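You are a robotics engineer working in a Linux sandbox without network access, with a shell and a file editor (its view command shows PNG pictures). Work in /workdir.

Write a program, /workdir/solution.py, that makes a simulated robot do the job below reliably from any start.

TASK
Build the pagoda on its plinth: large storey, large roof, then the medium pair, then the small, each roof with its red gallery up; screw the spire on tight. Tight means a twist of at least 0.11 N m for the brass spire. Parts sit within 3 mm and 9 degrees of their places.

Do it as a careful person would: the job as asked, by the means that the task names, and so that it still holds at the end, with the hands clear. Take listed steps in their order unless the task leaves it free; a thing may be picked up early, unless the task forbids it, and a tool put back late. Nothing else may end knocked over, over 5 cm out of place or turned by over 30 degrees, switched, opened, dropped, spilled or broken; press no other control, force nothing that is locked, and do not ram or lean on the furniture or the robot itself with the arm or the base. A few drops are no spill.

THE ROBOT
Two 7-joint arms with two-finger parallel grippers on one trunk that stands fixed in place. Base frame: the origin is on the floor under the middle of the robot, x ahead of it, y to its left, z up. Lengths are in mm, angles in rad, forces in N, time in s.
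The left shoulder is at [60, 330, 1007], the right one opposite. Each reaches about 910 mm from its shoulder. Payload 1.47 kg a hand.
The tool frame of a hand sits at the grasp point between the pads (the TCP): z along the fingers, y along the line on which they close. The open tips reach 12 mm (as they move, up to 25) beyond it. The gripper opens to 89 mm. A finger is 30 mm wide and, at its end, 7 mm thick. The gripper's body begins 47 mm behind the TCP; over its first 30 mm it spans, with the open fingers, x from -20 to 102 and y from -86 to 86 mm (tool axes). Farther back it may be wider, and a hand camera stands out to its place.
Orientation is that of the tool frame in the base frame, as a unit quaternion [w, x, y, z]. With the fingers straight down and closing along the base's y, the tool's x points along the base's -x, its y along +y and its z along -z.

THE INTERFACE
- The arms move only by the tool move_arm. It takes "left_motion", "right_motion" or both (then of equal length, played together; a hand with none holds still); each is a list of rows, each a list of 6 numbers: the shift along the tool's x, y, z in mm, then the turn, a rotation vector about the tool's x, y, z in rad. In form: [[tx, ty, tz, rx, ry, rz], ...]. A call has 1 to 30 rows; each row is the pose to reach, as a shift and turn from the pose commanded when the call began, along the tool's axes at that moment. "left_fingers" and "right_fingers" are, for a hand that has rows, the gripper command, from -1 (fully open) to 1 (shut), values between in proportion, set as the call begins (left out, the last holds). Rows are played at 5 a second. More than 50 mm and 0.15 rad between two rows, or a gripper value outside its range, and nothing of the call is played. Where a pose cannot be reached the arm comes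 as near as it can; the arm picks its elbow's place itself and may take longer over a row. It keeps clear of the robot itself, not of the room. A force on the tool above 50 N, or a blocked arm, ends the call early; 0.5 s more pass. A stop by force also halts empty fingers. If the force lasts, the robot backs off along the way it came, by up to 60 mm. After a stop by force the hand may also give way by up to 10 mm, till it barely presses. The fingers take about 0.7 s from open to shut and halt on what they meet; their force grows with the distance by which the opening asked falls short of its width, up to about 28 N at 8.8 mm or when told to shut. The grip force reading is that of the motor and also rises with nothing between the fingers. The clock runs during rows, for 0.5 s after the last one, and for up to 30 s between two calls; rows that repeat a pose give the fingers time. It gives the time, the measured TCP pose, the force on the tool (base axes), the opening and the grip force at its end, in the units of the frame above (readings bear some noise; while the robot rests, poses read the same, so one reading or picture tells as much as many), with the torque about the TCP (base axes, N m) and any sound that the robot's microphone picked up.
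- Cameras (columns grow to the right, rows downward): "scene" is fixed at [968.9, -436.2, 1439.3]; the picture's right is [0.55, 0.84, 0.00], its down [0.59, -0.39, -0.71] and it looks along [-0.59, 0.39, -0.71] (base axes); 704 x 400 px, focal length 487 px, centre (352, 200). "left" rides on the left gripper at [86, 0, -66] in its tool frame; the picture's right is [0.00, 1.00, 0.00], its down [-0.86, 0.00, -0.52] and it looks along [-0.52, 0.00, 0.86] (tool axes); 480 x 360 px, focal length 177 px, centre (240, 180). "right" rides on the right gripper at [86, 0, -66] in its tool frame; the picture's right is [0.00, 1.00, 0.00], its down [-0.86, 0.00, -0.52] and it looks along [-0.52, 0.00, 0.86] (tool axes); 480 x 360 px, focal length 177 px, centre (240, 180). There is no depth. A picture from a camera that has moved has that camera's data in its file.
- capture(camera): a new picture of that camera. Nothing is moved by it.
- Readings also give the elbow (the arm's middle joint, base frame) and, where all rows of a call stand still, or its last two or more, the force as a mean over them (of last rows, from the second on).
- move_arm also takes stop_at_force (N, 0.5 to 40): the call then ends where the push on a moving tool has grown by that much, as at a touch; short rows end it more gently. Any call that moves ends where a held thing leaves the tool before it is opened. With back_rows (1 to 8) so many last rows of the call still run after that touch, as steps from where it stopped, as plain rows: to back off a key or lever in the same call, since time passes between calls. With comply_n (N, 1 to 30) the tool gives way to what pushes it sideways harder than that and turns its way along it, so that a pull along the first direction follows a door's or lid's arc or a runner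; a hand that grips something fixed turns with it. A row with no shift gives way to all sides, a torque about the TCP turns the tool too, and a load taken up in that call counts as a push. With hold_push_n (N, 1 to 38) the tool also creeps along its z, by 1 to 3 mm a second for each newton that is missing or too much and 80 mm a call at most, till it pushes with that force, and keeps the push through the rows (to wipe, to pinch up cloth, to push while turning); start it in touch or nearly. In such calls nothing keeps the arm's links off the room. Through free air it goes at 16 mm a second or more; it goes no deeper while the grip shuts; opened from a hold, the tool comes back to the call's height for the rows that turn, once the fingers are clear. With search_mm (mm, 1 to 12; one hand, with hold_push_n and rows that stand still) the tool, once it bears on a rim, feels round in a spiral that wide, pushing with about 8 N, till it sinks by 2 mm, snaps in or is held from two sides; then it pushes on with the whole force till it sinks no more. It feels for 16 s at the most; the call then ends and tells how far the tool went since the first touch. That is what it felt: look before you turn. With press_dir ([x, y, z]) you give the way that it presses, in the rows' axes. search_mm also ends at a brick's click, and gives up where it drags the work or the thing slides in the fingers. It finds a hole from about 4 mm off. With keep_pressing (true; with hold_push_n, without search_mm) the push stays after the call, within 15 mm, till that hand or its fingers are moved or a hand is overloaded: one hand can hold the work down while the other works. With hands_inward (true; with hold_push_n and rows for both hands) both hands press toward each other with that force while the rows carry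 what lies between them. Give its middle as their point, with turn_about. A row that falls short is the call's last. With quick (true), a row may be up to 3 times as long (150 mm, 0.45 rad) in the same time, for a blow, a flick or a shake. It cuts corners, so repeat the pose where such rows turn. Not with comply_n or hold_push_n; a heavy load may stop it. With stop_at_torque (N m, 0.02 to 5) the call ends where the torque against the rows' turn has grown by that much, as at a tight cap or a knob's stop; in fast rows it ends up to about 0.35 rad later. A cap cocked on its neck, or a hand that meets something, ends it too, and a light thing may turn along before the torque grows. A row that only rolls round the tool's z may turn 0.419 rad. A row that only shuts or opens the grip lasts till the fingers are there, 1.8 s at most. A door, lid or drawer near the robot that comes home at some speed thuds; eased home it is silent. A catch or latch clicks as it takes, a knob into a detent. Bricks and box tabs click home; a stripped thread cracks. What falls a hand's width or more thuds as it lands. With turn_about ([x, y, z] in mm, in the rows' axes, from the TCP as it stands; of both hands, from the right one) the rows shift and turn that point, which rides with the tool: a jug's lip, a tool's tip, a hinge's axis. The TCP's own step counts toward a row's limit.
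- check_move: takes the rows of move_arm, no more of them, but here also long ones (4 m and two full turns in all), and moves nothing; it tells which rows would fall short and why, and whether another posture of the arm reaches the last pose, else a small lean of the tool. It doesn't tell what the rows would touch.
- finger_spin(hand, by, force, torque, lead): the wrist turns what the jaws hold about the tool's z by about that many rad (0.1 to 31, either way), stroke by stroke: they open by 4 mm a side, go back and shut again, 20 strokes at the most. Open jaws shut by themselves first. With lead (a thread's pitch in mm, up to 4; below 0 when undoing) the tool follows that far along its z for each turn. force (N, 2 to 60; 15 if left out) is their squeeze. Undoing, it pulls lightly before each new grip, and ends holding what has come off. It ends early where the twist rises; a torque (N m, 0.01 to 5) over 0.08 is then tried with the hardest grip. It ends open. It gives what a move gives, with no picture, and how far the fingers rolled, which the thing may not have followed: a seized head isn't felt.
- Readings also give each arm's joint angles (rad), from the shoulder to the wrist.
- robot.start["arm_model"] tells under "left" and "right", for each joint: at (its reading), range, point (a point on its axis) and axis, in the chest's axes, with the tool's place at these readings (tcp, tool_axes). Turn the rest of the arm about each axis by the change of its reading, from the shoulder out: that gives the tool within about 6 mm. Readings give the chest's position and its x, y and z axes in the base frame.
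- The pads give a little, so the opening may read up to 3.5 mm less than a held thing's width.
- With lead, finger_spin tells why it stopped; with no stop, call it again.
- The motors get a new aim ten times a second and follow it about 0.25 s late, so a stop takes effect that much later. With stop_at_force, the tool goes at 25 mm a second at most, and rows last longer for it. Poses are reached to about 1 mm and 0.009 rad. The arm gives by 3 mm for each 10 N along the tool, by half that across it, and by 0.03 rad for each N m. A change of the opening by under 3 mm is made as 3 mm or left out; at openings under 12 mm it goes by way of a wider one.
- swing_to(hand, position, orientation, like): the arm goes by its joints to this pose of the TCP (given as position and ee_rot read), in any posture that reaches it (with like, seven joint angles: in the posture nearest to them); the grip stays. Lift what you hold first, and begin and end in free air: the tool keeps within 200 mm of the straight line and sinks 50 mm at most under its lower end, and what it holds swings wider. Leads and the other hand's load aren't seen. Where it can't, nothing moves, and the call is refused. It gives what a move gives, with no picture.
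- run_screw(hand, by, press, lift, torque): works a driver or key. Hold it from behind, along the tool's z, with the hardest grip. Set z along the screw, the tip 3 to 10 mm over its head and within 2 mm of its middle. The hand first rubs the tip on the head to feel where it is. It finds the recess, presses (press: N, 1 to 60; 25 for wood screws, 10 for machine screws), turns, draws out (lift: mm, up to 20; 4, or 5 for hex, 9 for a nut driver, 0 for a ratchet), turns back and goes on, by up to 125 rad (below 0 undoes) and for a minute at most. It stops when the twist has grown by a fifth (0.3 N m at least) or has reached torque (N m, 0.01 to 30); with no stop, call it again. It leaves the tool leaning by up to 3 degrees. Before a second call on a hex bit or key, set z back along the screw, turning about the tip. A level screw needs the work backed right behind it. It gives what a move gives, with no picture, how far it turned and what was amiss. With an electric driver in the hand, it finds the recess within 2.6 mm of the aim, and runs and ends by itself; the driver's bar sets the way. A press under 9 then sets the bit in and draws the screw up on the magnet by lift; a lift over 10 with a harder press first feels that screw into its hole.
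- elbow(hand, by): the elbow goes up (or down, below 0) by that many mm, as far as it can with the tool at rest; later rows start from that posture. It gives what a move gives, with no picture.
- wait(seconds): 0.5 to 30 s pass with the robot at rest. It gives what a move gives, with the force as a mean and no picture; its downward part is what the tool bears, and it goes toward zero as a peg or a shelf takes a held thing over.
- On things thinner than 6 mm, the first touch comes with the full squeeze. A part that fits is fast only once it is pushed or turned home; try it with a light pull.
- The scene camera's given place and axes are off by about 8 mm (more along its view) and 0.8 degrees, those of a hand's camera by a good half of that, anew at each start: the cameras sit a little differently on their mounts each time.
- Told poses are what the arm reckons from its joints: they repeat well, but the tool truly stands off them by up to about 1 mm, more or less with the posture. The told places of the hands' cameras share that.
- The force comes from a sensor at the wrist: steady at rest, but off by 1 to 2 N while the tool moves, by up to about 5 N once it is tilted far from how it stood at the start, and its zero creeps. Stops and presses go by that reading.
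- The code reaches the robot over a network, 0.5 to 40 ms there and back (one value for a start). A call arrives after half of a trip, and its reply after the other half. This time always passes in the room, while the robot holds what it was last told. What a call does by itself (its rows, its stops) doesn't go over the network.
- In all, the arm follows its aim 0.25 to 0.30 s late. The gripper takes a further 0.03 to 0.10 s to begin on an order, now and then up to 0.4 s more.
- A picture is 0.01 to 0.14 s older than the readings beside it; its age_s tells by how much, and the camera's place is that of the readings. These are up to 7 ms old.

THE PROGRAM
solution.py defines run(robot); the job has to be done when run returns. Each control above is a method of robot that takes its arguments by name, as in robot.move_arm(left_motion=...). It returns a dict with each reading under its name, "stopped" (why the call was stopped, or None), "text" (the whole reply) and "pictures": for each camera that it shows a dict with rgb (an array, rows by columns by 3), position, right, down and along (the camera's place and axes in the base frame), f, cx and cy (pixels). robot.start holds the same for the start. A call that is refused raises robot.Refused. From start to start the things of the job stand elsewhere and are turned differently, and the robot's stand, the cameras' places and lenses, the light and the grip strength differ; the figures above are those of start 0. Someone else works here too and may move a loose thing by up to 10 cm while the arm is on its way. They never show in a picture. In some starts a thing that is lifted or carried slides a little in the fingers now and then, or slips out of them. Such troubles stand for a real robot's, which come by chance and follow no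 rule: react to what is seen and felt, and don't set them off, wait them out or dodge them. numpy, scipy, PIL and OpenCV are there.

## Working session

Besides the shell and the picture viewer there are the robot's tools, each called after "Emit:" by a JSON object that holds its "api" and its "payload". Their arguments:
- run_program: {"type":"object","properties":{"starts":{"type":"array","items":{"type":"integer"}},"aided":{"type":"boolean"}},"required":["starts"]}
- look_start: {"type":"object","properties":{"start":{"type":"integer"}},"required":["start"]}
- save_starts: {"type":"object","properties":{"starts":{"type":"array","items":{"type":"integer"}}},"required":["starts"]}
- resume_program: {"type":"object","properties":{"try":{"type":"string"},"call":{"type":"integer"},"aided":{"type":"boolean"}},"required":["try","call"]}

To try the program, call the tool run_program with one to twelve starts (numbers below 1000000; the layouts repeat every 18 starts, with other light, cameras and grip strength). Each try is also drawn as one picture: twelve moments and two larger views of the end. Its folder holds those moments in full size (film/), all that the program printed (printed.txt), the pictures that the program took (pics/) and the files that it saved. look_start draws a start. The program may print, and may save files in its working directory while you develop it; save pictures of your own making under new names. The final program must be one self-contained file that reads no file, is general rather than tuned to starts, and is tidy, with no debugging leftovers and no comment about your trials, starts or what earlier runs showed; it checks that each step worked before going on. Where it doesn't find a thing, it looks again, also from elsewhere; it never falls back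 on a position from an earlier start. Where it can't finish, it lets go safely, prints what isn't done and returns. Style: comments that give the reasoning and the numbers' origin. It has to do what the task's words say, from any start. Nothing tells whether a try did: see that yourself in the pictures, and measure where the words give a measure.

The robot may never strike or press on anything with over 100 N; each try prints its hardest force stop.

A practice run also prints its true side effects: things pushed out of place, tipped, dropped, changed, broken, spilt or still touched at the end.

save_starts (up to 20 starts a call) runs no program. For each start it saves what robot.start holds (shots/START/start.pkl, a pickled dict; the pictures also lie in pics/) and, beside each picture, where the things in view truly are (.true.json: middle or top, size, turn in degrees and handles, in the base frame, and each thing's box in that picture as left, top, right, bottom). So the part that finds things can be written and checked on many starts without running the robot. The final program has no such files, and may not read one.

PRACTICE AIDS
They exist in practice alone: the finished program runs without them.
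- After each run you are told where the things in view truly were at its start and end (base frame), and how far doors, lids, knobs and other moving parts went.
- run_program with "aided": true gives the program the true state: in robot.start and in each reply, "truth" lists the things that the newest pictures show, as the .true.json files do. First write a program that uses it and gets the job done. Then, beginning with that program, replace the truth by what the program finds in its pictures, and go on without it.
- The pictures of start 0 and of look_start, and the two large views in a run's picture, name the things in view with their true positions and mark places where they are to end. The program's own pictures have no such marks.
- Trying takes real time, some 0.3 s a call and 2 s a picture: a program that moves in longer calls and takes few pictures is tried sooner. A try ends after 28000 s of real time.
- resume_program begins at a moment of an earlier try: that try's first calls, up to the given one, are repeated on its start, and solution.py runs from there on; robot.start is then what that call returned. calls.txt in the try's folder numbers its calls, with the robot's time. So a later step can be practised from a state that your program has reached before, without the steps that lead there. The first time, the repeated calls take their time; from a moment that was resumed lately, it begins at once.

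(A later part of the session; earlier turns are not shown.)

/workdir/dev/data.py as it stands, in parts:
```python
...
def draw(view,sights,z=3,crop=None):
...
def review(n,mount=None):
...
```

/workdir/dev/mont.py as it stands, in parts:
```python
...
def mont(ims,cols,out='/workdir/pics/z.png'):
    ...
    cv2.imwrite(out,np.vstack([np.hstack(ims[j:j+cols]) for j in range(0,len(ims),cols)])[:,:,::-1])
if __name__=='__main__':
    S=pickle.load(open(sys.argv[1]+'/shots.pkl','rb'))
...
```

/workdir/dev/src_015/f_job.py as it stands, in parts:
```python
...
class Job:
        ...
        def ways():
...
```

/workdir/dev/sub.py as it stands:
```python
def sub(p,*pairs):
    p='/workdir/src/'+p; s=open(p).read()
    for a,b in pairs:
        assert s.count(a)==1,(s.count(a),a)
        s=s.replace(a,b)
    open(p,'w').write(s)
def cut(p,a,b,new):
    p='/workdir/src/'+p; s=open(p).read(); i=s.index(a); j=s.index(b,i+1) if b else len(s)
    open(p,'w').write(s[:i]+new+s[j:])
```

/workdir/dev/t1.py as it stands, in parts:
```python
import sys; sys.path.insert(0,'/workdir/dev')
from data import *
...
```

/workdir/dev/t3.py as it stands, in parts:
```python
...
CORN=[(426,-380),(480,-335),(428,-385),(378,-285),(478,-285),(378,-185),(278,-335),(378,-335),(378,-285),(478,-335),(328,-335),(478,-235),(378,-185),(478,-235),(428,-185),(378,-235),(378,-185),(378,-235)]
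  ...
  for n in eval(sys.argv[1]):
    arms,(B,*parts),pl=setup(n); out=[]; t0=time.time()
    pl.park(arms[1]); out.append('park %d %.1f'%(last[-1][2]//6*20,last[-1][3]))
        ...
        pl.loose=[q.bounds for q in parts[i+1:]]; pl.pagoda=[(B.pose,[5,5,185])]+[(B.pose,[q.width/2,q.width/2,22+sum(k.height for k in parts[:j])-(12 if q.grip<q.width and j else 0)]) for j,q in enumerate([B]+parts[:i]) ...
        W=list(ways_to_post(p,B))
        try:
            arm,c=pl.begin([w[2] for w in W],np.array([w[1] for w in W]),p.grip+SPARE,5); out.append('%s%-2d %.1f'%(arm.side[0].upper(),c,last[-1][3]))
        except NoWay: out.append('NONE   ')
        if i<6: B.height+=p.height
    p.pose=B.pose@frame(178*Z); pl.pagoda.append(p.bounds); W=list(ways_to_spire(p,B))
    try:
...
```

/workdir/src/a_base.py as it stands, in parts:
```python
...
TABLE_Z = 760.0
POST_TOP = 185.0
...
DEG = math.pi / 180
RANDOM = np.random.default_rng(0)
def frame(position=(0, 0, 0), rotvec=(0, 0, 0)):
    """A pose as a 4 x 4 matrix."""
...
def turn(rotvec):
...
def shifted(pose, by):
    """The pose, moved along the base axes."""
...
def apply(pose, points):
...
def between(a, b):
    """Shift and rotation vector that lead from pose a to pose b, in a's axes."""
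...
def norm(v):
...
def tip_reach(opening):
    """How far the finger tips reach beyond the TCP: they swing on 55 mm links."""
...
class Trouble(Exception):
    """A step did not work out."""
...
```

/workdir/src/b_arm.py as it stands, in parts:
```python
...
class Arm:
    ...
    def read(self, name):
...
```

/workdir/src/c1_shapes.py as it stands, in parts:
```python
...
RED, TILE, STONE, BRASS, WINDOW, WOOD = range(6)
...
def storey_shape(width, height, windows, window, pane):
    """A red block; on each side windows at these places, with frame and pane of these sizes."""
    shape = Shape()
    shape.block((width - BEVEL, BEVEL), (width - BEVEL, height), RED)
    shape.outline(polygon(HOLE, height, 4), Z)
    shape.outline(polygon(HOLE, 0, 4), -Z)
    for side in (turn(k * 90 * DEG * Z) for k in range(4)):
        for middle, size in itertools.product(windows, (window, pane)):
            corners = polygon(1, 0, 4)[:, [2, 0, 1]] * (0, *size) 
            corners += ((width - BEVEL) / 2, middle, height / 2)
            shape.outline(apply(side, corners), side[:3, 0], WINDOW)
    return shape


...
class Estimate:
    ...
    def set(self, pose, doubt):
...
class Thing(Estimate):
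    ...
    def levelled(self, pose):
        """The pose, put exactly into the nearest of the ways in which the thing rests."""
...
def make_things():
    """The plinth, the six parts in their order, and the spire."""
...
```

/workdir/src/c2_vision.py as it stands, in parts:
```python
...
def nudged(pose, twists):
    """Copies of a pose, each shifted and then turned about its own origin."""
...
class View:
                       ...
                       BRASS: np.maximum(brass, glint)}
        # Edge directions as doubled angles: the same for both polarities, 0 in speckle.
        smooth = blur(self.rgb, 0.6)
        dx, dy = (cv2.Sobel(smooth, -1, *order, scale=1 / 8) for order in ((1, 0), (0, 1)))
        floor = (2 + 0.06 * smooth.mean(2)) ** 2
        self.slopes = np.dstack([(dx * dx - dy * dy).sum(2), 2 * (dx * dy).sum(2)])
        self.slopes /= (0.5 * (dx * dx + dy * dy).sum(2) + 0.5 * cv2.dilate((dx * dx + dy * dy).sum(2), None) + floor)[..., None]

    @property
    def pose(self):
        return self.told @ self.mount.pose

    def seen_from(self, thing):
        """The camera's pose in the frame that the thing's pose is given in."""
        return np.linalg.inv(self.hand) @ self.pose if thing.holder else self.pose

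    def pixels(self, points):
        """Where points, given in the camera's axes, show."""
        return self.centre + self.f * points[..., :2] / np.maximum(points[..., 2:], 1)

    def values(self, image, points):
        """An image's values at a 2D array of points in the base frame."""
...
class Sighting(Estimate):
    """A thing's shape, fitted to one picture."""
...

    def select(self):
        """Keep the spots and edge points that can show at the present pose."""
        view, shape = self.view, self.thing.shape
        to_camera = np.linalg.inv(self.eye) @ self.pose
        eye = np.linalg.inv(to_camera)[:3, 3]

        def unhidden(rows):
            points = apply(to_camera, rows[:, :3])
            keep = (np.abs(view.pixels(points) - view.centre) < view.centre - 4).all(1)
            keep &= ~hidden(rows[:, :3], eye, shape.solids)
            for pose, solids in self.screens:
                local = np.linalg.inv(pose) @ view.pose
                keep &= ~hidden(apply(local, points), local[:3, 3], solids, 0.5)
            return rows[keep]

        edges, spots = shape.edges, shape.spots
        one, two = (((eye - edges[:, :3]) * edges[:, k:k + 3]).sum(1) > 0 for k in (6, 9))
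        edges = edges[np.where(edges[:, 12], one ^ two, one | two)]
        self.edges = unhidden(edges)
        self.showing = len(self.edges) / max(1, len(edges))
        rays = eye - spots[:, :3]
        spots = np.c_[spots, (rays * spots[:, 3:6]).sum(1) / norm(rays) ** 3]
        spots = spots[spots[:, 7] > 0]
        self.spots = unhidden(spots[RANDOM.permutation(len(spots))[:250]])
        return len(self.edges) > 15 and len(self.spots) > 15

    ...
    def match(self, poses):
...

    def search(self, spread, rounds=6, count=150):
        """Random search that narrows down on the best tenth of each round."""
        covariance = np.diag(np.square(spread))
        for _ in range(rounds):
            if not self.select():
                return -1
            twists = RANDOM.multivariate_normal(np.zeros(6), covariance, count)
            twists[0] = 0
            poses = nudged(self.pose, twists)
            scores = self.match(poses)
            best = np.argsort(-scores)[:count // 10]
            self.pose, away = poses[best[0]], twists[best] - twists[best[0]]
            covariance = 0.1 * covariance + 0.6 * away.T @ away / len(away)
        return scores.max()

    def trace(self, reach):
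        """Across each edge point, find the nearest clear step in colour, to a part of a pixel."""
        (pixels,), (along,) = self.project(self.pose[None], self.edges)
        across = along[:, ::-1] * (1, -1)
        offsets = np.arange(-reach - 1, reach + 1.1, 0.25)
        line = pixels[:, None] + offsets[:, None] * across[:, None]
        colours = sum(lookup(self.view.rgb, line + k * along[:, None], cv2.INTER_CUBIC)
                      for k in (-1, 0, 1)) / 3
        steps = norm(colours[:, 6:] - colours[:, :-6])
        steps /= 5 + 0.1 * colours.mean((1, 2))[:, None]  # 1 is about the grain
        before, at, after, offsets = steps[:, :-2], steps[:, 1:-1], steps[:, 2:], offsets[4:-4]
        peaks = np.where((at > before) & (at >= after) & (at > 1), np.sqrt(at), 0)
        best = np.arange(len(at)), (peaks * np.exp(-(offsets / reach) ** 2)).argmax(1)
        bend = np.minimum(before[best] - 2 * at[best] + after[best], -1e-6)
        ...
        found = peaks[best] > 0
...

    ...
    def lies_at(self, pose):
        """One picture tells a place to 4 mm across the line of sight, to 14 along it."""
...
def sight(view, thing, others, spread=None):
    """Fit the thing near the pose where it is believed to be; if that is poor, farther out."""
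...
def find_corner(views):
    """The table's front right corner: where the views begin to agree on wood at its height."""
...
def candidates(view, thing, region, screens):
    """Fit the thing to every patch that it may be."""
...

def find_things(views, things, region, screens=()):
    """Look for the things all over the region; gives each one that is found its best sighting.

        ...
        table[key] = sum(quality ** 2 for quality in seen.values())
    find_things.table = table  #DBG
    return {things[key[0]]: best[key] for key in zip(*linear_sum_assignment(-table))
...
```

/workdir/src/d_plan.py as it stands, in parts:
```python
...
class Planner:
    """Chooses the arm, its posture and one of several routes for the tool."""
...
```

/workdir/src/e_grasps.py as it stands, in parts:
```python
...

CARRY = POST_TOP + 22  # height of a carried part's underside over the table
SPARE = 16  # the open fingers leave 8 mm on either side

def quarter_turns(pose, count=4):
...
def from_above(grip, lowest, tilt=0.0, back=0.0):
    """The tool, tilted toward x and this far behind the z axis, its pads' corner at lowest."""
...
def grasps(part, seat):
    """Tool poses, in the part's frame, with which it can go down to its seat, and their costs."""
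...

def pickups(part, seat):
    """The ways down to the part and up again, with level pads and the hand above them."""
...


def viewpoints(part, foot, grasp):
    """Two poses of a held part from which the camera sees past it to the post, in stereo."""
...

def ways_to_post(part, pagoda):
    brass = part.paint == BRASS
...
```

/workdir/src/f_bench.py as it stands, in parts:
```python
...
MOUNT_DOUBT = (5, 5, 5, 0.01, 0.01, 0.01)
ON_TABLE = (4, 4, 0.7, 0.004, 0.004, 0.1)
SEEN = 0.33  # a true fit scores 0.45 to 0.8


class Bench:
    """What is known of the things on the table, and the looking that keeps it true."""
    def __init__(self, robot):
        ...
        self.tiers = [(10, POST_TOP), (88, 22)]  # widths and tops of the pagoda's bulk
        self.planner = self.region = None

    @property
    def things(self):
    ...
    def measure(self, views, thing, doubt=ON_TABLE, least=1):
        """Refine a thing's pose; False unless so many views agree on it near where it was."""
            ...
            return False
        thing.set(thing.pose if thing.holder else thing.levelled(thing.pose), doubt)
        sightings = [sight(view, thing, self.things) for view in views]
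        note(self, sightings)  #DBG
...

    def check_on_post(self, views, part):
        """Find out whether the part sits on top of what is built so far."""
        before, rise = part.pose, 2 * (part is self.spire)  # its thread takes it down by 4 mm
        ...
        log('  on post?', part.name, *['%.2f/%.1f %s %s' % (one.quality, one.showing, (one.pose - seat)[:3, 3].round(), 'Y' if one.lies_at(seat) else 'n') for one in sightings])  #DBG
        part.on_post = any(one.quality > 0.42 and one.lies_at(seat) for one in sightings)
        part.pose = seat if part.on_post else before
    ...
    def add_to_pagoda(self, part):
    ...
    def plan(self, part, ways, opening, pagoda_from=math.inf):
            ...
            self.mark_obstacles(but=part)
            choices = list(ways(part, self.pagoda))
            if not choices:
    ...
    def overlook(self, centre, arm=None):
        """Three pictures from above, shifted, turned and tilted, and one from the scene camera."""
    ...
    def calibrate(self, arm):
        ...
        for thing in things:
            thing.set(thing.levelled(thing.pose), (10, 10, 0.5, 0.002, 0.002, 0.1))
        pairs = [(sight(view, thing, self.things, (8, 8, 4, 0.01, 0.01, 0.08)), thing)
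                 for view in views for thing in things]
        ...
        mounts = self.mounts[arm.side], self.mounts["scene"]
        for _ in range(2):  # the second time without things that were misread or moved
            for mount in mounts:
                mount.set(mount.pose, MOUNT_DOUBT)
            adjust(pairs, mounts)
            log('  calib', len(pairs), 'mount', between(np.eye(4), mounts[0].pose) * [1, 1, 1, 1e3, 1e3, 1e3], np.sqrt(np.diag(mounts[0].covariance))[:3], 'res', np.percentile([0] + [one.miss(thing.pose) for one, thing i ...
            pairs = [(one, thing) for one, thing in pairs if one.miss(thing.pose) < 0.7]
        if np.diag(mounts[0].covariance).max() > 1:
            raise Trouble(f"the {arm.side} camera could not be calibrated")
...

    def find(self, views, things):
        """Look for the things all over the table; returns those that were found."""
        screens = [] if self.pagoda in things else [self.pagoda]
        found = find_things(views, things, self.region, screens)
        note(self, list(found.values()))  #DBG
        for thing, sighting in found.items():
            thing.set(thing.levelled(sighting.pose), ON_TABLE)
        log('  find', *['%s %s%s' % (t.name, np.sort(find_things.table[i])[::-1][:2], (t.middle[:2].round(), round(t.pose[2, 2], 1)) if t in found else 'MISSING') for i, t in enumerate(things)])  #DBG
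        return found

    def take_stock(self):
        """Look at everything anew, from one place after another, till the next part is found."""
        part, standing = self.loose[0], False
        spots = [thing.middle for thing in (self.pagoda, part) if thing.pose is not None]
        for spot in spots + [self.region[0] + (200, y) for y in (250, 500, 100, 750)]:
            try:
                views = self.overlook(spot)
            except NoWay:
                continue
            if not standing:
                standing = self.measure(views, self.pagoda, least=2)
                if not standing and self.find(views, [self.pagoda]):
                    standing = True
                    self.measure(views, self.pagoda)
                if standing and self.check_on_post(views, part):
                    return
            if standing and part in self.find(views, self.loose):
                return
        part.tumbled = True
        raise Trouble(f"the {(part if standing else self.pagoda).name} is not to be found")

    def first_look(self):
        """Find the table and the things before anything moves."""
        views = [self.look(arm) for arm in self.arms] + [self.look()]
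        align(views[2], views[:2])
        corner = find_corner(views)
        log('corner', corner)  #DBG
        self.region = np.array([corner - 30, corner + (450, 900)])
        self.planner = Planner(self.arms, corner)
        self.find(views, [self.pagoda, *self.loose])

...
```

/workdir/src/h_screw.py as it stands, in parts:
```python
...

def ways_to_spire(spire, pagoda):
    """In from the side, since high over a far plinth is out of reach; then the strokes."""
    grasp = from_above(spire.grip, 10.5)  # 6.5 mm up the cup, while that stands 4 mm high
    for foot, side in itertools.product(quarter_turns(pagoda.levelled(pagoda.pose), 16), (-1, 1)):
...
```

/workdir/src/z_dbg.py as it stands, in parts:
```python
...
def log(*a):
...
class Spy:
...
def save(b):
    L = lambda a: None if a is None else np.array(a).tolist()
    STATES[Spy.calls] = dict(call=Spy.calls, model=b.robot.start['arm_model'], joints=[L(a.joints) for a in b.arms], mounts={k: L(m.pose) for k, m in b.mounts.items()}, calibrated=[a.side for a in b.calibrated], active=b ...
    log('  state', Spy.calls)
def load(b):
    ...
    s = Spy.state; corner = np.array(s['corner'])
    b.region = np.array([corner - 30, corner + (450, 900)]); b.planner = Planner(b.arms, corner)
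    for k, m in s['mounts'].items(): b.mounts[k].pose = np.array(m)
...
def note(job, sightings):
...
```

```bash
cd /workdir && cp -r src dev/src_018 && cat > /tmp/e.py <<'E'
import sys; sys.path.insert(0,'/workdir/dev')
from sub import *
cut('c2_vision.py','    def search(self','    def trace(','''    def search(self, spread, rounds=6, count=150, peers=()):
        """Random search that narrows down on the best tenth of each round; returns the score.

        Peers are sightings in other pictures, which the same pose has to suit as well.
        """
        covariance = np.diag(np.square(spread))
        for _ in range(rounds):
            showing = [one for one in (self, *peers) if one.select()]
            if not showing:
                return -1
            twists = RANDOM.multivariate_normal(np.zeros(6), covariance, count)
            twists[0] = 0
            poses = nudged(self.pose, twists)
            scores = sum(one.match(poses) for one in showing)
            best = np.argsort(-scores)[:count // 10]
            away = twists[best] - twists[best[0]]
            covariance = 0.1 * covariance + 0.6 * away.T @ away / len(away)
            for one in (self, *peers):
                one.pose = poses[best[0]]
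        return scores.max()

''')
cut('c2_vision.py','def find_things(',None,'''def assign(fits, things, least):
    """Give each thing its best fit, if its fits' squared qualities add up to the least.

    Fits at the same place add up over the views, and each place goes to one thing only.
    """
    places, votes, best = [], {}, {}
    for fit in fits:
        middle = fit.middle[:2]
        if not places or norm(places - middle).min() > 35:  # no two middles lie that close
            places.append(middle)
        key = things.index(fit.thing), norm(places - middle).argmin()
        seen = votes.setdefault(key, {})
        seen[fit.view] = max(seen.get(fit.view, 0), fit.quality)
        best[key] = max(best.get(key, fit), fit,  # a hand's camera is nearer
                        key=lambda one: one.quality + 0.3 * bool(one.view.cover))
    table = np.zeros((len(things), len(places)))
    for key, seen in votes.items():
        table[key] = sum(quality ** 2 for quality in seen.values())
    assign.table = table  #DBG
    return {things[key[0]]: best[key] for key in zip(*linear_sum_assignment(-table))
            if table[key] > least}


def locate(views, fits, others):
    """The pose that suits all views, for a thing that may have landed on something else.

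    Each fit takes it to lie on the table, so it may truly be up to 30 mm up the line of sight.
    """
    spread, results = (6, 6, 6, 0.15, 0.15, 0.15), []
    for fit, rise in itertools.product(fits, (4, 22)):
        ray = fit.eye[:3, 3] - fit.middle
        pose = shifted(fit.pose, ray * rise / ray[2])
        first, *rest = (Sighting(view, fit.thing, pose, spread, others) for view in views)
        first.search(spread, 4, peers=rest)
        results.append((first.search(np.divide(spread, 3), 4, peers=rest), first.pose))
    locate.results = results  #DBG
    return max(results, key=lambda result: result[0])[1]

''')
sub('c2_vision.py',('''    def select(self):
''','''    @property
    def middle(self):
        return apply(self.pose, self.thing.height / 2 * Z)

    def select(self):
'''))
sub('c1_shapes.py',('''    @property
    def middle(self):
''','''    def settle(self):
        """Level the pose, unless it is clearly propped up: pictures tell 1 mm and 2 degrees."""
        if self.paint == BRASS and self.pose[2, 2] < 0.7:  # it is round: let its y lie level
            self.pose = self.pose @ turn(math.atan2(-self.pose[2, 1], -self.pose[2, 0]) * Z)
        level = self.levelled(self.pose)
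        off = between(level, self.pose)
        if norm(off[:3]) < 4 and norm(off[3:]) < 6 * DEG:
            self.pose = level

    @property
    def middle(self):
'''),("(0, *size) \n","(0, *size)\n"))
sub('f_bench.py',
("        thing.set(thing.pose if thing.holder else thing.levelled(thing.pose), doubt)\n","        if not thing.holder:\n            thing.settle()\n        thing.set(thing.pose, doubt)\n"),
("def check_on_post(self, views, part):\n        \"\"\"Find out whether the part sits on top of what is built so far.","def check_on_post(self, views, part, least=1):\n        \"\"\"Find out whether so many views show the part on top of what is built so far."),
("any(one.quality > 0.42 and one.lies_at(seat) for one in sightings)","sum(one.quality > 0.42 and one.lies_at(seat) for one in sightings) >= least"),
("            thing.set(thing.levelled(thing.pose), (10, 10, 0.5, 0.002, 0.002, 0.1))\n","            thing.settle()\n            thing.set(thing.pose, (10, 10, 0.5, 0.002, 0.002, 0.1))\n"),
("""        for _ in range(2):  # the second time without things that were misread or moved
            for mount in mounts:
                mount.set(mount.pose, MOUNT_DOUBT)
""","""        doubts = [mount.covariance for mount in mounts]
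        for _ in range(2):  # the second time without things that were misread or moved
            for mount, doubt in zip(mounts, doubts):
                mount.covariance = doubt
"""),
("np.diag(mounts[0].covariance).max() > 1:","np.diag(mounts[0].covariance).max() > 1.5 ** 2:"),
("ON_TABLE = (4, 4, 0.7, 0.004, 0.004, 0.1)\n","ON_TABLE = (4, 4, 0.7, 0.004, 0.004, 0.1)\nPROPPED = (2, 2, 2, 0.04, 0.04, 0.04)\n"))
cut('f_bench.py','    def find(self','    def first_look','''    def find(self, views, things):
        """Look for the things all over the table; returns those that were found."""
        screens = [] if self.pagoda in things else [self.pagoda]
        fits = [fit for view, thing in itertools.product(views, things)
                for fit in candidates(view, thing, self.region, screens)]
        found = assign(fits, things, least=0.3 ** 2 * (len(views) + 0.5))
        note(self, list(found.values()))  #DBG
        for thing, fit in found.items():
            thing.set(thing.levelled(fit.pose), ON_TABLE)
        log('  find', *['%s %s%s' % (t.name, np.sort(assign.table[i])[::-1][:2], (t.middle[:2].round(), round(t.pose[2, 2], 1)) if t in found else 'MISSING') for i, t in enumerate(things)])  #DBG
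        return [thing for thing in things
                if (self.find_fallen(views, thing, fits) if thing.tumbled else thing in found)]

    def find_fallen(self, views, part, fits):
        """Try the part's eight best fits that are not of other things; True if views agree."""
        taken = np.array([thing.middle for thing in self.things if thing is not part])
        fits = [fit for fit in fits if fit.thing is part and norm(taken - fit.middle).min() > 30]
        if not fits:
            return False
        part.pose = locate(views, sorted(fits, key=lambda fit: -fit.quality)[:8], self.things)
        seen = self.measure(views, part, PROPPED, least=3)
        log('  fallen', seen, part.middle.round(), np.degrees(np.arccos(part.pose[2, :3])).round(), np.sort([r[0] for r in locate.results])[::-1])  #DBG
        part.settle()
        return seen

    def take_stock(self):
        """Look at everything anew, from one place after another, till the next part is found."""
        part, standing = self.loose[0], False
        for spot in [self.pagoda, part, *(self.region[0] + (200, y) for y in (250, 500, 100, 750))]:
            if isinstance(spot, Thing):
                if spot.pose is None:
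                    continue
                spot = spot.middle
            try:
                views = self.overlook(spot)
            except NoWay:
                continue
            if not standing:
                standing = self.measure(views, self.pagoda, least=2)
            if not standing and self.find(views, [self.pagoda]):
                standing = True
                self.measure(views, self.pagoda)
            if standing and (self.check_on_post(views, part, least=3)
                             or part in self.find(views, self.loose)):
                return
        part.tumbled = True
        raise Trouble(f"the {(part if standing else self.pagoda).name} is not to be found")

''')
E
python3 /tmp/e.py; sed -i 's/find_things.table/assign.table/' dev/t1.py; cat dev/t1.py; cat > dev/t9.py <<'E'
"""t9.py RUN:CALL ... : replay Bench.find on the overlook views of that call"""
import sys; sys.path.insert(0,'/workdir/dev')
import data; from data import *
import re
data.log=lambda *a: print(*a) if 'fallen' in a[0] or 'saw' in a[0] else None
ims=[]
def bench_at(r,c):
    N=[n for g in pickle.load(open(f'runs/{r}/notes.pkl','rb')) for n in g if n['call']==c]
    b=Bench.__new__(Bench); b.pagoda,*b.loose=make_things(); b.spire=b.loose[-1]; b.tiers=[]
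    while b.pagoda.height<N[0]['height']: b.add_to_pagoda(b.loose[0])
    for name,p,_ in N[0]['others']: next(t for t in (b.pagoda,*b.loose) if t.name==name).set(p,ON_TABLE)
    corner=np.array([float(x) for x in re.search(r'corner \[(.*)\]',open(f'runs/{r}/log.txt').read()).group(1).split()])
    b.region=np.array([corner-30,corner+(450,900)]); V={}
    for n in N: V.setdefault(id(n['view']),n)
    views=[review(n) for n in V.values()]; b.mounts={i:v.mount for i,v in enumerate(views)}; Spy.T.update(N[0]['truth'])
    return b,views
if __name__=='__main__':
  for a in sys.argv[1:]:
    r,c=a.split(':'); b,views=bench_at(r,int(c)); p=b.loose[0]; p.tumbled=True; t0=time.time(); print(a)
    b.find(views,b.loose); print('   %.0fs'%(time.time()-t0))
    ims+=[draw(v,[Sighting(v,p,p.pose,ON_TABLE,b.things)],4,300) for v in views]
  mont(ims,4)
E
OMP_NUM_THREADS=1 python3 dev/t9.py 016_start4:154 016_start4:190 018_start15:38 018_start6:140 018_start15:126 018_start23:173
```

```text
import sys; sys.path.insert(0,'/workdir/dev')
from data import *
things=make_things()
for n in eval(sys.argv[1]):
    s,T=start(n); t0=time.time(); rd=dict(s)
    class R: start=s
    V=[View(p,Estimate(np.eye(4),np.ones(6)),Arm(R,c,rd) if c!='scene' else None) for c,p in s['pictures'].items()]
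    align(V[0],V[1:]); c=find_corner(V); b=T.get('new paperback'); 
    F=find_things(V,things,[c-30,c+(420,900)]); tb=assign.table
    out=[]
    for i,t in enumerate(things):
        e=norm(apply(F[t].pose,t.height/2*Z)[:2]-T[tname(t)]['centre'][:2]) if t in F else 999
        r=np.sort(tb[i])[::-1]; out.append('%s %2.0f %.1f/%.1f%s'%(t.name[0]+t.name.split()[-1][:2],e,r[0],r[1],'!!!' if e>35 else ''))
    print('%2d'%n,c,c-(np.array(b['centre'][:2])-(330,377)) if b else '',' | '.join(out),'%.1fs'%(time.time()-t0))
016_start4:154
  saw medium roof [0.83 0.79 0.84 0.84] res [0.26 0.33 0.38 0.61] moved [-0.3  0.   0.4] [ 0.6 -0.8  0.2] err [1.3 3.  0.8]
  fallen True [750. -98. 779.] [103.  95. 166.] [8.17 8.17 8.17 8.16 8.08 8.07 8.04 6.65 6.57 6.39 6.26 5.52 3.57 3.53 2.79 2.63]
   13s
016_start4:190
  saw medium roof [0.79 0.8  0.86 0.84] res [0.32 0.32 0.29 0.6 ] moved [-0.4  0.1  0.6] [ 0.9 -0.5  0.5] err [1.2 2.7 1.2]
  fallen True [750. -98. 779.] [103.  96. 166.] [8.2  8.19 8.18 8.18 8.17 8.16 6.94 6.33 6.12 4.85 4.38 3.77 3.6  3.57 3.3  2.92]
   13s
018_start15:38
  saw large storey [0.55 0.67 0.68 0.72] res [0.52 0.38 0.32 0.25] moved [-0.3 -0.2  0.2] [-0.7  1.4  0.3] err [ 0.1 -0.2 -0.6]
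  fallen True [640. -65. 781.] [75. 90. 15.] [7.01 7.   6.99 6.96 6.94 6.93 6.93 6.91 6.88 6.82 6.39 6.24 4.38 4.27 4.26 4.23]
   17s
018_start6:140
  saw small storey [0.43 0.34 0.39] res [1.55 1.73 0.67] moved [ 3.2 -7.7 -5. ] [-8.4  0.9 -2.7] err [  52.2 -661.3  747. ]
  fallen False [ 593. -259.  765.] [166. 101.  98.] [5.11 4.73 4.63 4.58 4.5  4.47 4.29 4.2  4.11 4.09 4.07 3.43 3.1  3.   2.84 2.58]
   9s
018_start15:126
  fallen False [673.  93. 778.] [148.  90.  58.] [3.63 3.42 3.3  3.19 3.18 3.17 3.12 3.09 2.81 2.71 2.69 2.41]
   12s
018_start23:173
  saw small roof [0.75 0.74 0.72 0.74] res [0.19 0.21 0.19 0.21] moved [ 0.3 -0.1 -0.3] [0.2 0.  0.2] err [-0.5 -0.2 -0.8]
  fallen True [574. 294. 771.] [90. 90.  0.] [8.03 8.02 8.01 7.99 7.98 7.96 7.7  7.12 6.97 6.37 5.51 5.31 4.81 4.2  3.99 3.7 ]
   12s
```

```bash
cd /workdir && cat > /tmp/e.py <<'E'
import sys; sys.path.insert(0,'/workdir/dev')
from sub import *
sub('f_bench.py',("""        part.pose = locate(views, sorted(fits, key=lambda fit: -fit.quality)[:8], self.things)
""","""        before = part.pose
        part.pose = locate(views, sorted(fits, key=lambda fit: -fit.quality)[:8], self.things)
"""),("""        part.settle()
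        return seen
""","""        part.settle()
        if not seen:
            part.pose = before
        return seen
"""),("""        for spot in [self.pagoda, part, *(self.region[0] + (200, y) for y in (250, 500, 100, 750))]:
            if isinstance(spot, Thing):
                if spot.pose is None:
                    continue
                spot = spot.middle
""","""        spots = [thing.middle for thing in (self.pagoda, part) if thing.pose is not None]
        for spot in spots + [self.corner + (170, y) for y in (220, 470, 70, 720)]:
"""),
("        self.planner = self.region = None\n","""        self.planner = self.corner = None

    @property
    def region(self):
        \"\"\"The part of the table that the arms can reach, with 30 mm to spare at its edges.\"\"\"
        return np.array([self.corner - 30, self.corner + (450, 900)])
"""),
("""        corner = find_corner(views)
        log('corner', corner)  #DBG
        self.region = np.array([corner - 30, corner + (450, 900)])
        self.planner = Planner(self.arms, corner)
""","""        self.corner = find_corner(views)
        log('corner', self.corner)  #DBG
        self.planner = Planner(self.arms, self.corner)
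"""),
("ways(part, self.pagoda))","ways(part, self))"))
sub('z_dbg.py',("L(b.region[0] + 30)","L(b.corner)"),("b.region = np.array([corner - 30, corner + (450, 900)]);","b.corner = corner;"))
sub('h_screw.py',("def ways_to_spire(spire, pagoda):","def ways_to_spire(spire, bench):"),("    grasp = from_above(spire.grip, 10.5)","    pagoda = bench.pagoda\n    grasp = from_above(spire.grip, 10.5)"))
sub('e_grasps.py',("""CARRY = POST_TOP + 22  # height of a carried part's underside over the table
""","""LOW = 42  # a carried part passes 12 mm over the waiting parts and the books
CARRY = POST_TOP + 22  # height of its underside on the way over the post
"""))
cut('e_grasps.py','def pickups(','def viewpoints(','''def raised(grip, height):
    """The tool, drawn upward in the plane of its pads."""
    return shifted(grip, height * (Z - grip[2, 1] * grip[:3, 1]))


def pickups(part, seat):
    """The ways down to the part, with the pads about level and the hand above them."""
    alike = quarter_turns(part.pose)
    if part.grip == part.width:  # a storey is the same upside down
        alike += quarter_turns(part.pose @ frame(part.height * Z, math.pi * X))
    outer = (part.grip + SPARE) / 2 + 7
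    tips = list(itertools.product((-15, 15), (-outer, outer), [tip_reach(part.grip + SPARE)]))
    for (grasp, cost), pose in itertools.product(grasps(part, seat), alike):
        grip = pose @ grasp
        slant = abs(grip[2, 1])
        if slant < 0.45 and grip[2, 2] < -0.45 and apply(grip, tips)[:, 2].min() > TABLE_Z + 1:
            yield grasp, cost + 3 * slant, [raised(grip, CARRY), grip]


def reach(part):
    """The part clears the large roof from this far off the post, however both are turned."""
    return max(0.71 * part.width, part.height) + 0.71 * 92 + 10


def passes(part, pagoda, spot):
    """Whether the part can go straight to the spot without coming too near the pagoda."""
    distances = norm(np.linspace(part.middle[:2], spot) - pagoda.middle[:2])
    return distances.min() > min(reach(part) - 10, distances[0] - 1)


def risers(part, bench):
    """Places, with their costs, at which the part can rise to the top of the post.

    A part that falls from there tumbles 100 mm or more, so the table's edges should be far.
    """
    def cost(spot):
        return max(0, 240 - min(spot - bench.corner)) / 100 + norm(spot - here) / 400

    here = part.middle[:2]
    ring = [bench.pagoda.middle[:2] + reach(part) * pose[:2, 0]
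            for pose in quarter_turns(np.eye(4), 12)]
    spots = sorted((spot for spot in ring if passes(part, bench.pagoda, spot)), key=cost)[:2]
    return [(spot, cost(spot)) for spot in spots] + [(here, cost(here) + 1)]


''')
cut('e_grasps.py','def ways_to_post(',None,'''def moved_to(pose, part, spot, yaw):
    """Where the tool comes to if the part in it is turned by yaw and moved level to the spot."""
    return frame([*spot, 0], yaw * Z) @ shifted(pose, -part.middle * (1, 1, 0))


def ways_to_post(part, bench):
    """Low across the table, so that a fall is short, then up beside the pagoda and onto it."""
    pagoda, brass = bench.pagoda, part.paint == BRASS
    seat = pagoda.height + 6 * brass
    feet = quarter_turns(pagoda.levelled(pagoda.pose), 16 if brass else 4)
    for (grasp, cost, (above, grip)), foot, (spot, risk) in itertools.product(
            pickups(part, seat), feet, risers(part, bench)):
        poses = viewpoints(part, foot, grasp) + [shifted(foot, CARRY * Z), shifted(foot, seat * Z)]
        poses = [pose @ grasp for pose in poses]
        yaw = math.atan2(poses[0][1, 1], poses[0][0, 1]) - math.atan2(grip[1, 1], grip[0, 1])
        lifted = shifted(grip, LOW * Z)
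        beside = moved_to(lifted, part, spot, yaw)
        risen = shifted(poses[0], (beside - poses[0])[:3, 3] * (1, 1, 0))
        yield grasp, cost + risk, [above, grip, lifted, beside, risen, *poses]


def ways_to_spots(part, bench, spots):
    """To put the part down elsewhere, lying as it usually does and turned in any way."""
    for (grasp, cost, (above, grip)), spot, yaw in itertools.product(
            pickups(part, bench.pagoda.height), spots, range(0, 360, 60)):
        down = frame([*spot, 0], yaw * DEG * Z) @ part.rests[0] @ grasp
        lift = Z * (LOW if passes(part, bench.pagoda, spot) else CARRY)
        if down[2, 2] < -0.45:
            yield grasp, cost + 0.05 * spots.index(spot) + lift[2] / 200, [
                above, grip, shifted(grip, lift), shifted(down, lift), down]

''')
E
python3 /tmp/e.py; python3 - <<'E'
import re
s=open('/workdir/dev/t3.py').read()
s=s.replace("W=list(ways_to_post(p,B))","W=list(ways_to_post(p,bn))").replace("ways_to_spire(p,B)","ways_to_spire(p,bn)").replace("p.grip+SPARE,5); out.append('%s%-2d %.1f'%(arm.side[0].upper(),c,last[-1][3]))","p.grip+SPARE,7); out.append('%s%s %3.0f %.1f'%(arm.side[0].upper(),'H' if norm((W[c][2][3]@np.linalg.inv(W[c][0])@frame(p.height/2*Z))[:2,3]-p.middle[:2])<1 else ' ',min(W[c][2][3][:2,3]-bn.corner),last[-1][3]))")
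s=s.replace("out=[]; t0=time.time()","out=[]; t0=time.time(); import types; bn=types.SimpleNamespace(pagoda=B,corner=np.array(CORN[n]))")
open('/workdir/dev/t3.py','w').write(s)
s=open('/workdir/dev/t9.py').read().replace("b.region=np.array([corner-30,corner+(450,900)])","b.corner=corner"); open('/workdir/dev/t9.py','w').write(s)
s=open('/workdir/dev/t1.py').read().replace("find_things(V,things,[c-30,c+(420,900)])","assign([f for v in V for t in things for f in candidates(v,t,[c-30,c+(420,900)],())],things,.09*3.5)"); open('/workdir/dev/t1.py','w').write(s)
E
export OMP_NUM_THREADS=1; timeout 560 python3 dev/t3.py "range(9)" > /tmp/a.txt 2>&1 & timeout 560 python3 dev/t3.py "range(9,18)" > /tmp/b.txt 2>&1; wait; cat /tmp/a.txt /tmp/b.txt
```

```text
 0 park 40 0.1 | R  194 1.7 | R  234 0.7 | R  164 1.3 | R  120 3.1 | R  165 1.9 | R   69 2.1 | LH 182 2.1 | R6  0.7 18s
 1 park 40 0.1 | L  182 1.8 | L  259 0.7 | LH 161 2.0 | R  162 1.1 | RH  58 3.9 | R   87 1.9 | R  116 1.9 | R6  3.5 15s
 2 park 40 0.1 | R  212 1.5 | R  236 0.8 | L  230 0.6 | R  156 2.0 | R  169 1.4 | R   73 2.0 | R  164 1.4 | R4  0.6 13s
 3 park 40 0.1 | L  135 1.4 | L  191 0.8 | L  258 1.0 | L  142 1.4 | R  186 1.9 | R   89 1.9 | L  258 1.3 | L2  0.7 17s
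 4 park 40 0.1 | R  187 1.5 | R  169 0.9 | L  235 1.0 | R  170 2.9 | LH  44 3.3 | L  120 1.7 | L  181 2.3 | R8  3.1 21s
 5 park 40 0.1 | L  237 0.8 | L   79 2.0 | L  253 0.8 | L  220 0.9 | L  200 1.2 | L  262 0.7 | L  183 1.6 | L28 0.7 16s
 6 park 60 1.1 | L  168 1.1 | L  262 0.6 | L  245 0.8 | L  214 1.9 | L  242 0.9 | L  122 1.8 | L  199 2.0 | L26 0.7 13s
 7 park 40 0.1 | L  128 1.6 | L  254 0.9 | L  245 0.8 | R  169 3.1 | R  142 2.4 | R  196 1.3 | R  256 0.9 | R5  0.6 15s
 8 park 40 0.1 | L  154 1.4 | L  247 0.7 | L  237 1.0 | L  202 1.8 | R  213 2.1 | R   79 2.1 | R   97 2.0 | R6  0.7 15s
 9 park 40 0.1 | R  116 1.8 | R  173 1.0 | R  226 0.8 | R  124 4.0 | R  134 2.9 | R   70 2.0 | LH  65 3.2 | R8  0.7 13s
10 park 40 0.1 | L  169 1.4 | L  251 0.6 | L  233 0.8 | L  153 1.5 | R  228 1.5 | R   74 2.0 | L  252 0.9 | L30 0.6 15s
11 park 40 0.1 | L  149 1.2 | L  163 1.3 | L  217 1.1 | L  162 1.6 | R  206 2.9 | R   47 2.4 | L  147 1.8 | L18 0.7 14s
12 park 40 0.1 | L  208 2.7 | L  270 0.7 | L  186 1.2 | L  173 1.1 | LH  73 3.4 | L  261 0.9 | L   74 2.2 | L12 0.6 17s
13 park 40 0.1 | L  189 2.0 | L  192 1.0 | L  258 1.3 | L  169 1.5 | NONE    | L   90 1.9 | L  188 1.4 | L10 1.5 11s
14 park 40 0.1 | L  139 1.6 | L  265 0.6 | L  142 1.6 | L  261 0.8 | L  195 1.1 | LH  50 3.4 | L  122 2.1 | L28 0.7 15s
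15 park 40 0.1 | R  230 3.4 | R  266 1.4 | R  144 1.5 | R  185 1.4 | LH  53 3.4 | L   96 1.9 | L  224 1.3 | L0  0.6 16s
16 park 40 0.1 | L  206 1.2 | L  180 1.1 | L  233 0.8 | L  238 1.1 | L  217 1.8 | L   66 2.2 | L  169 2.6 | L29 0.6 12s
17 park 40 0.1 | L  215 2.4 | L  272 0.5 | L  255 0.9 | L  128 2.2 | R  200 2.6 | R  132 1.5 | R  112 2.7 | R8  0.7 15s
```

```bash
cd /workdir && cat > /tmp/e.py <<'E'
import sys; sys.path.insert(0,'/workdir/dev')
from sub import *
cut('e_grasps.py','def reach(part)','def viewpoints(','''def berth(part):
    """The part clears the large roof from this far off the post, however both are turned."""
    return max(0.71 * part.width, part.height) + 0.71 * 92 + 10


def detour(part, pagoda, spot):
    """Four places that lead the part round the pagoda, the last of them at the spot."""
    post = complex(*pagoda.middle[:2])
    start, end = complex(*part.middle[:2]) - post, complex(*spot) - post
    arc = start * (end / start) ** np.linspace(0, 1, 4)
    arc = post + arc * np.maximum(1, berth(part) / np.abs(arc))
    return np.c_[arc.real, arc.imag]


def low_carry(grip, part, places, yaw):
    """Tool poses that take the part low through the places, so that a fall is short."""
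    held = shifted(grip, -part.middle * (1, 1, 0))
    yaws = np.linspace(0, math.remainder(yaw, 2 * math.pi), len(places))
    return [frame([*place, LOW], turned * Z) @ held for place, turned in zip(places, yaws)]


def yaw_between(a, b):
    """How far the line on which the fingers close turns from tool pose a to b."""
    return math.atan2(b[1, 1], b[0, 1]) - math.atan2(a[1, 1], a[0, 1])


def risers(part, bench):
    """The three best paths to a place beside the pagoda at which to rise, with their costs.

    What falls from the post's height tumbles 100 mm or more, so the table's edges should be far.
    """
    def cost(path):
        return (max(0, 240 - min(path[-1] - bench.corner)) / 100
                + norm(np.diff(path, axis=0)).sum() / 400)

    paths = [detour(part, bench.pagoda, bench.pagoda.middle[:2] + berth(part) * pose[:2, 0])
             for pose in quarter_turns(np.eye(4), 12)]
    return [(path, cost(path)) for path in sorted(paths, key=cost)[:3]]


''')
cut('e_grasps.py','def moved_to(',None,'''def ways_to_post(part, bench):
    """Low across the table, up beside the pagoda, past both viewpoints and down the post."""
    pagoda, brass = bench.pagoda, part.paint == BRASS
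    seat, paths = pagoda.height + 6 * brass, risers(part, bench)
    feet = quarter_turns(pagoda.levelled(pagoda.pose), 16 if brass else 4)
    for (grasp, cost, (above, grip)), foot in itertools.product(pickups(part, seat), feet):
        high = viewpoints(part, foot, grasp) + [shifted(foot, CARRY * Z), shifted(foot, seat * Z)]
        high = [pose @ grasp for pose in high]
        for path, risk in paths:
            low = low_carry(grip, part, path, yaw_between(grip, high[0]))
            risen = shifted(high[0], (low[-1] - high[0])[:3, 3] * (1, 1, 0))
            yield grasp, cost + risk, [above, grip, *low, risen, *high]
        # Where the arm has no room low down, the part has to rise on the spot.
        yield grasp, cost + 3, [above, grip, *[raised(grip, LOW)] * 4, raised(above, 20), *high]


def ways_to_spots(part, bench, spots):
    """To put the part down elsewhere, lying as it usually does and turned in any way."""
    for (grasp, cost, (above, grip)), spot, yaw in itertools.product(
            pickups(part, bench.pagoda.height), spots, range(0, 360, 60)):
        down = frame([*spot, 0], yaw * DEG * Z) @ part.rests[0] @ grasp
        low = low_carry(grip, part, detour(part, bench.pagoda, spot), yaw_between(grip, down))
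        if down[2, 2] < -0.45:
            yield grasp, cost + 0.05 * spots.index(spot), [
                above, grip, *low, raised(down, LOW), down]

''')
E
python3 /tmp/e.py; python3 - <<'E'
s=open('/workdir/dev/t3.py').read()
i=s.index("p.grip+SPARE,7)"); j=s.index("\n",i)
s=s[:i]+"p.grip+SPARE,9); out.append('%s%s %3.0f %.1f'%(arm.side[0].upper(),'H' if c%4==3 else ' ',min(W[c][2][5][:2,3]-bn.corner),last[-1][3]))"+s[j:]
open('/workdir/dev/t3.py','w').write(s)
E
export OMP_NUM_THREADS=1; timeout 560 python3 dev/t3.py "range(9)" > /tmp/a.txt 2>&1 & timeout 560 python3 dev/t3.py "range(9,18)" > /tmp/b.txt 2>&1; wait; cat /tmp/a.txt /tmp/b.txt
```

```text
 0 park 40 0.1 | R  194 1.7 | R  234 0.7 | R  232 2.2 | RH 145 4.2 | R  194 2.6 | L  238 2.0 | L  255 2.2 | R4  0.7 26s
 1 park 40 0.1 | L  182 1.8 | L  259 0.7 | L  189 1.1 | R  228 0.9 | RH  66 3.4 | RH  73 3.3 | L  185 1.4 | R8  3.5 29s
 2 park 40 0.1 | R  212 1.7 | R  236 0.8 | L  230 0.6 | R  204 1.9 | R  212 2.7 | L  240 2.1 | L  160 1.6 | R8  0.7 22s
 3 park 40 0.1 | L  247 1.3 | L  261 0.6 | L  258 1.0 | L  208 1.2 | R  172 2.0 | R  196 1.7 | L  258 1.3 | L2  0.7 23s
 4 park 40 0.1 | R  228 2.7 | R  239 2.3 | L  235 1.0 | R  219 2.7 | LH  43 3.3 | L  243 0.9 | L  174 1.8 | R8  3.1 25s
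 5 park 40 0.1 | L  237 0.8 | L  270 1.2 | L  253 0.7 | L  220 0.9 | L  248 1.2 | L  262 0.7 | L  183 1.6 | L26 0.7 24s
 6 park 60 1.1 | R  267 1.7 | R  262 1.1 | R  284 2.5 | R  214 1.2 | R  242 1.0 | R  254 1.5 | R  246 1.5 | R9  0.6 23s
 7 park 40 0.1 | L  248 1.4 | L  262 0.9 | L  245 0.6 | R  235 3.8 | L  244 1.7 | L  255 0.8 | L  270 0.9 | L30 1.0 26s
 8 park 40 0.1 | L  240 1.7 | L  254 0.7 | L  237 0.9 | L  270 1.8 | R  221 2.0 | L  248 1.2 | L  196 1.4 | L24 0.7 27s
 9 park 40 0.1 | R  229 1.3 | R  173 1.1 | R  226 0.8 | R  294 2.9 | RH  65 3.5 | R  239 2.0 | L  178 1.6 | R8  0.7 19s
10 park 40 0.1 | L  236 1.6 | L  251 0.4 | L  233 0.9 | L  219 1.2 | R  199 1.4 | L  243 1.1 | L  252 0.9 | L30 0.6 26s
11 park 40 0.1 | L  201 1.8 | L  219 0.7 | L  217 1.3 | L  232 1.5 | R  206 3.0 | L  225 2.2 | L  229 1.3 | L20 0.6 26s
12 park 40 0.1 | L  262 1.9 | L  270 0.6 | L  186 1.2 | L  239 0.9 | RH  71 3.4 | L  261 1.0 | L  207 1.6 | L10 0.6 25s
13 park 40 0.1 | L  189 2.0 | L  262 0.8 | L  192 0.8 | L  169 1.3 | RH 195 4.3 | LH  86 3.4 | L  188 1.3 | L8  1.5 19s
14 park 40 0.1 | L  251 1.3 | L  265 0.6 | L  248 1.0 | L  261 0.8 | L  245 1.6 | L  257 2.4 | L  254 1.5 | L28 0.7 17s
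15 park 40 0.1 | L  200 1.9 | L  226 0.7 | L  265 2.5 | L  233 1.1 | RH  53 3.4 | L  265 1.1 | L  224 1.3 | L0  0.6 31s
16 park 40 0.1 | L  206 1.2 | L  250 0.7 | L  233 0.8 | L  238 1.2 | L  217 1.8 | L  242 1.3 | L  290 2.6 | L29 0.6 18s
17 park 40 0.1 | L  215 2.7 | L  272 0.5 | L  255 0.9 | L  192 1.9 | RH  73 3.3 | L  264 1.7 | L  185 2.5 | L24 0.7 32s
```

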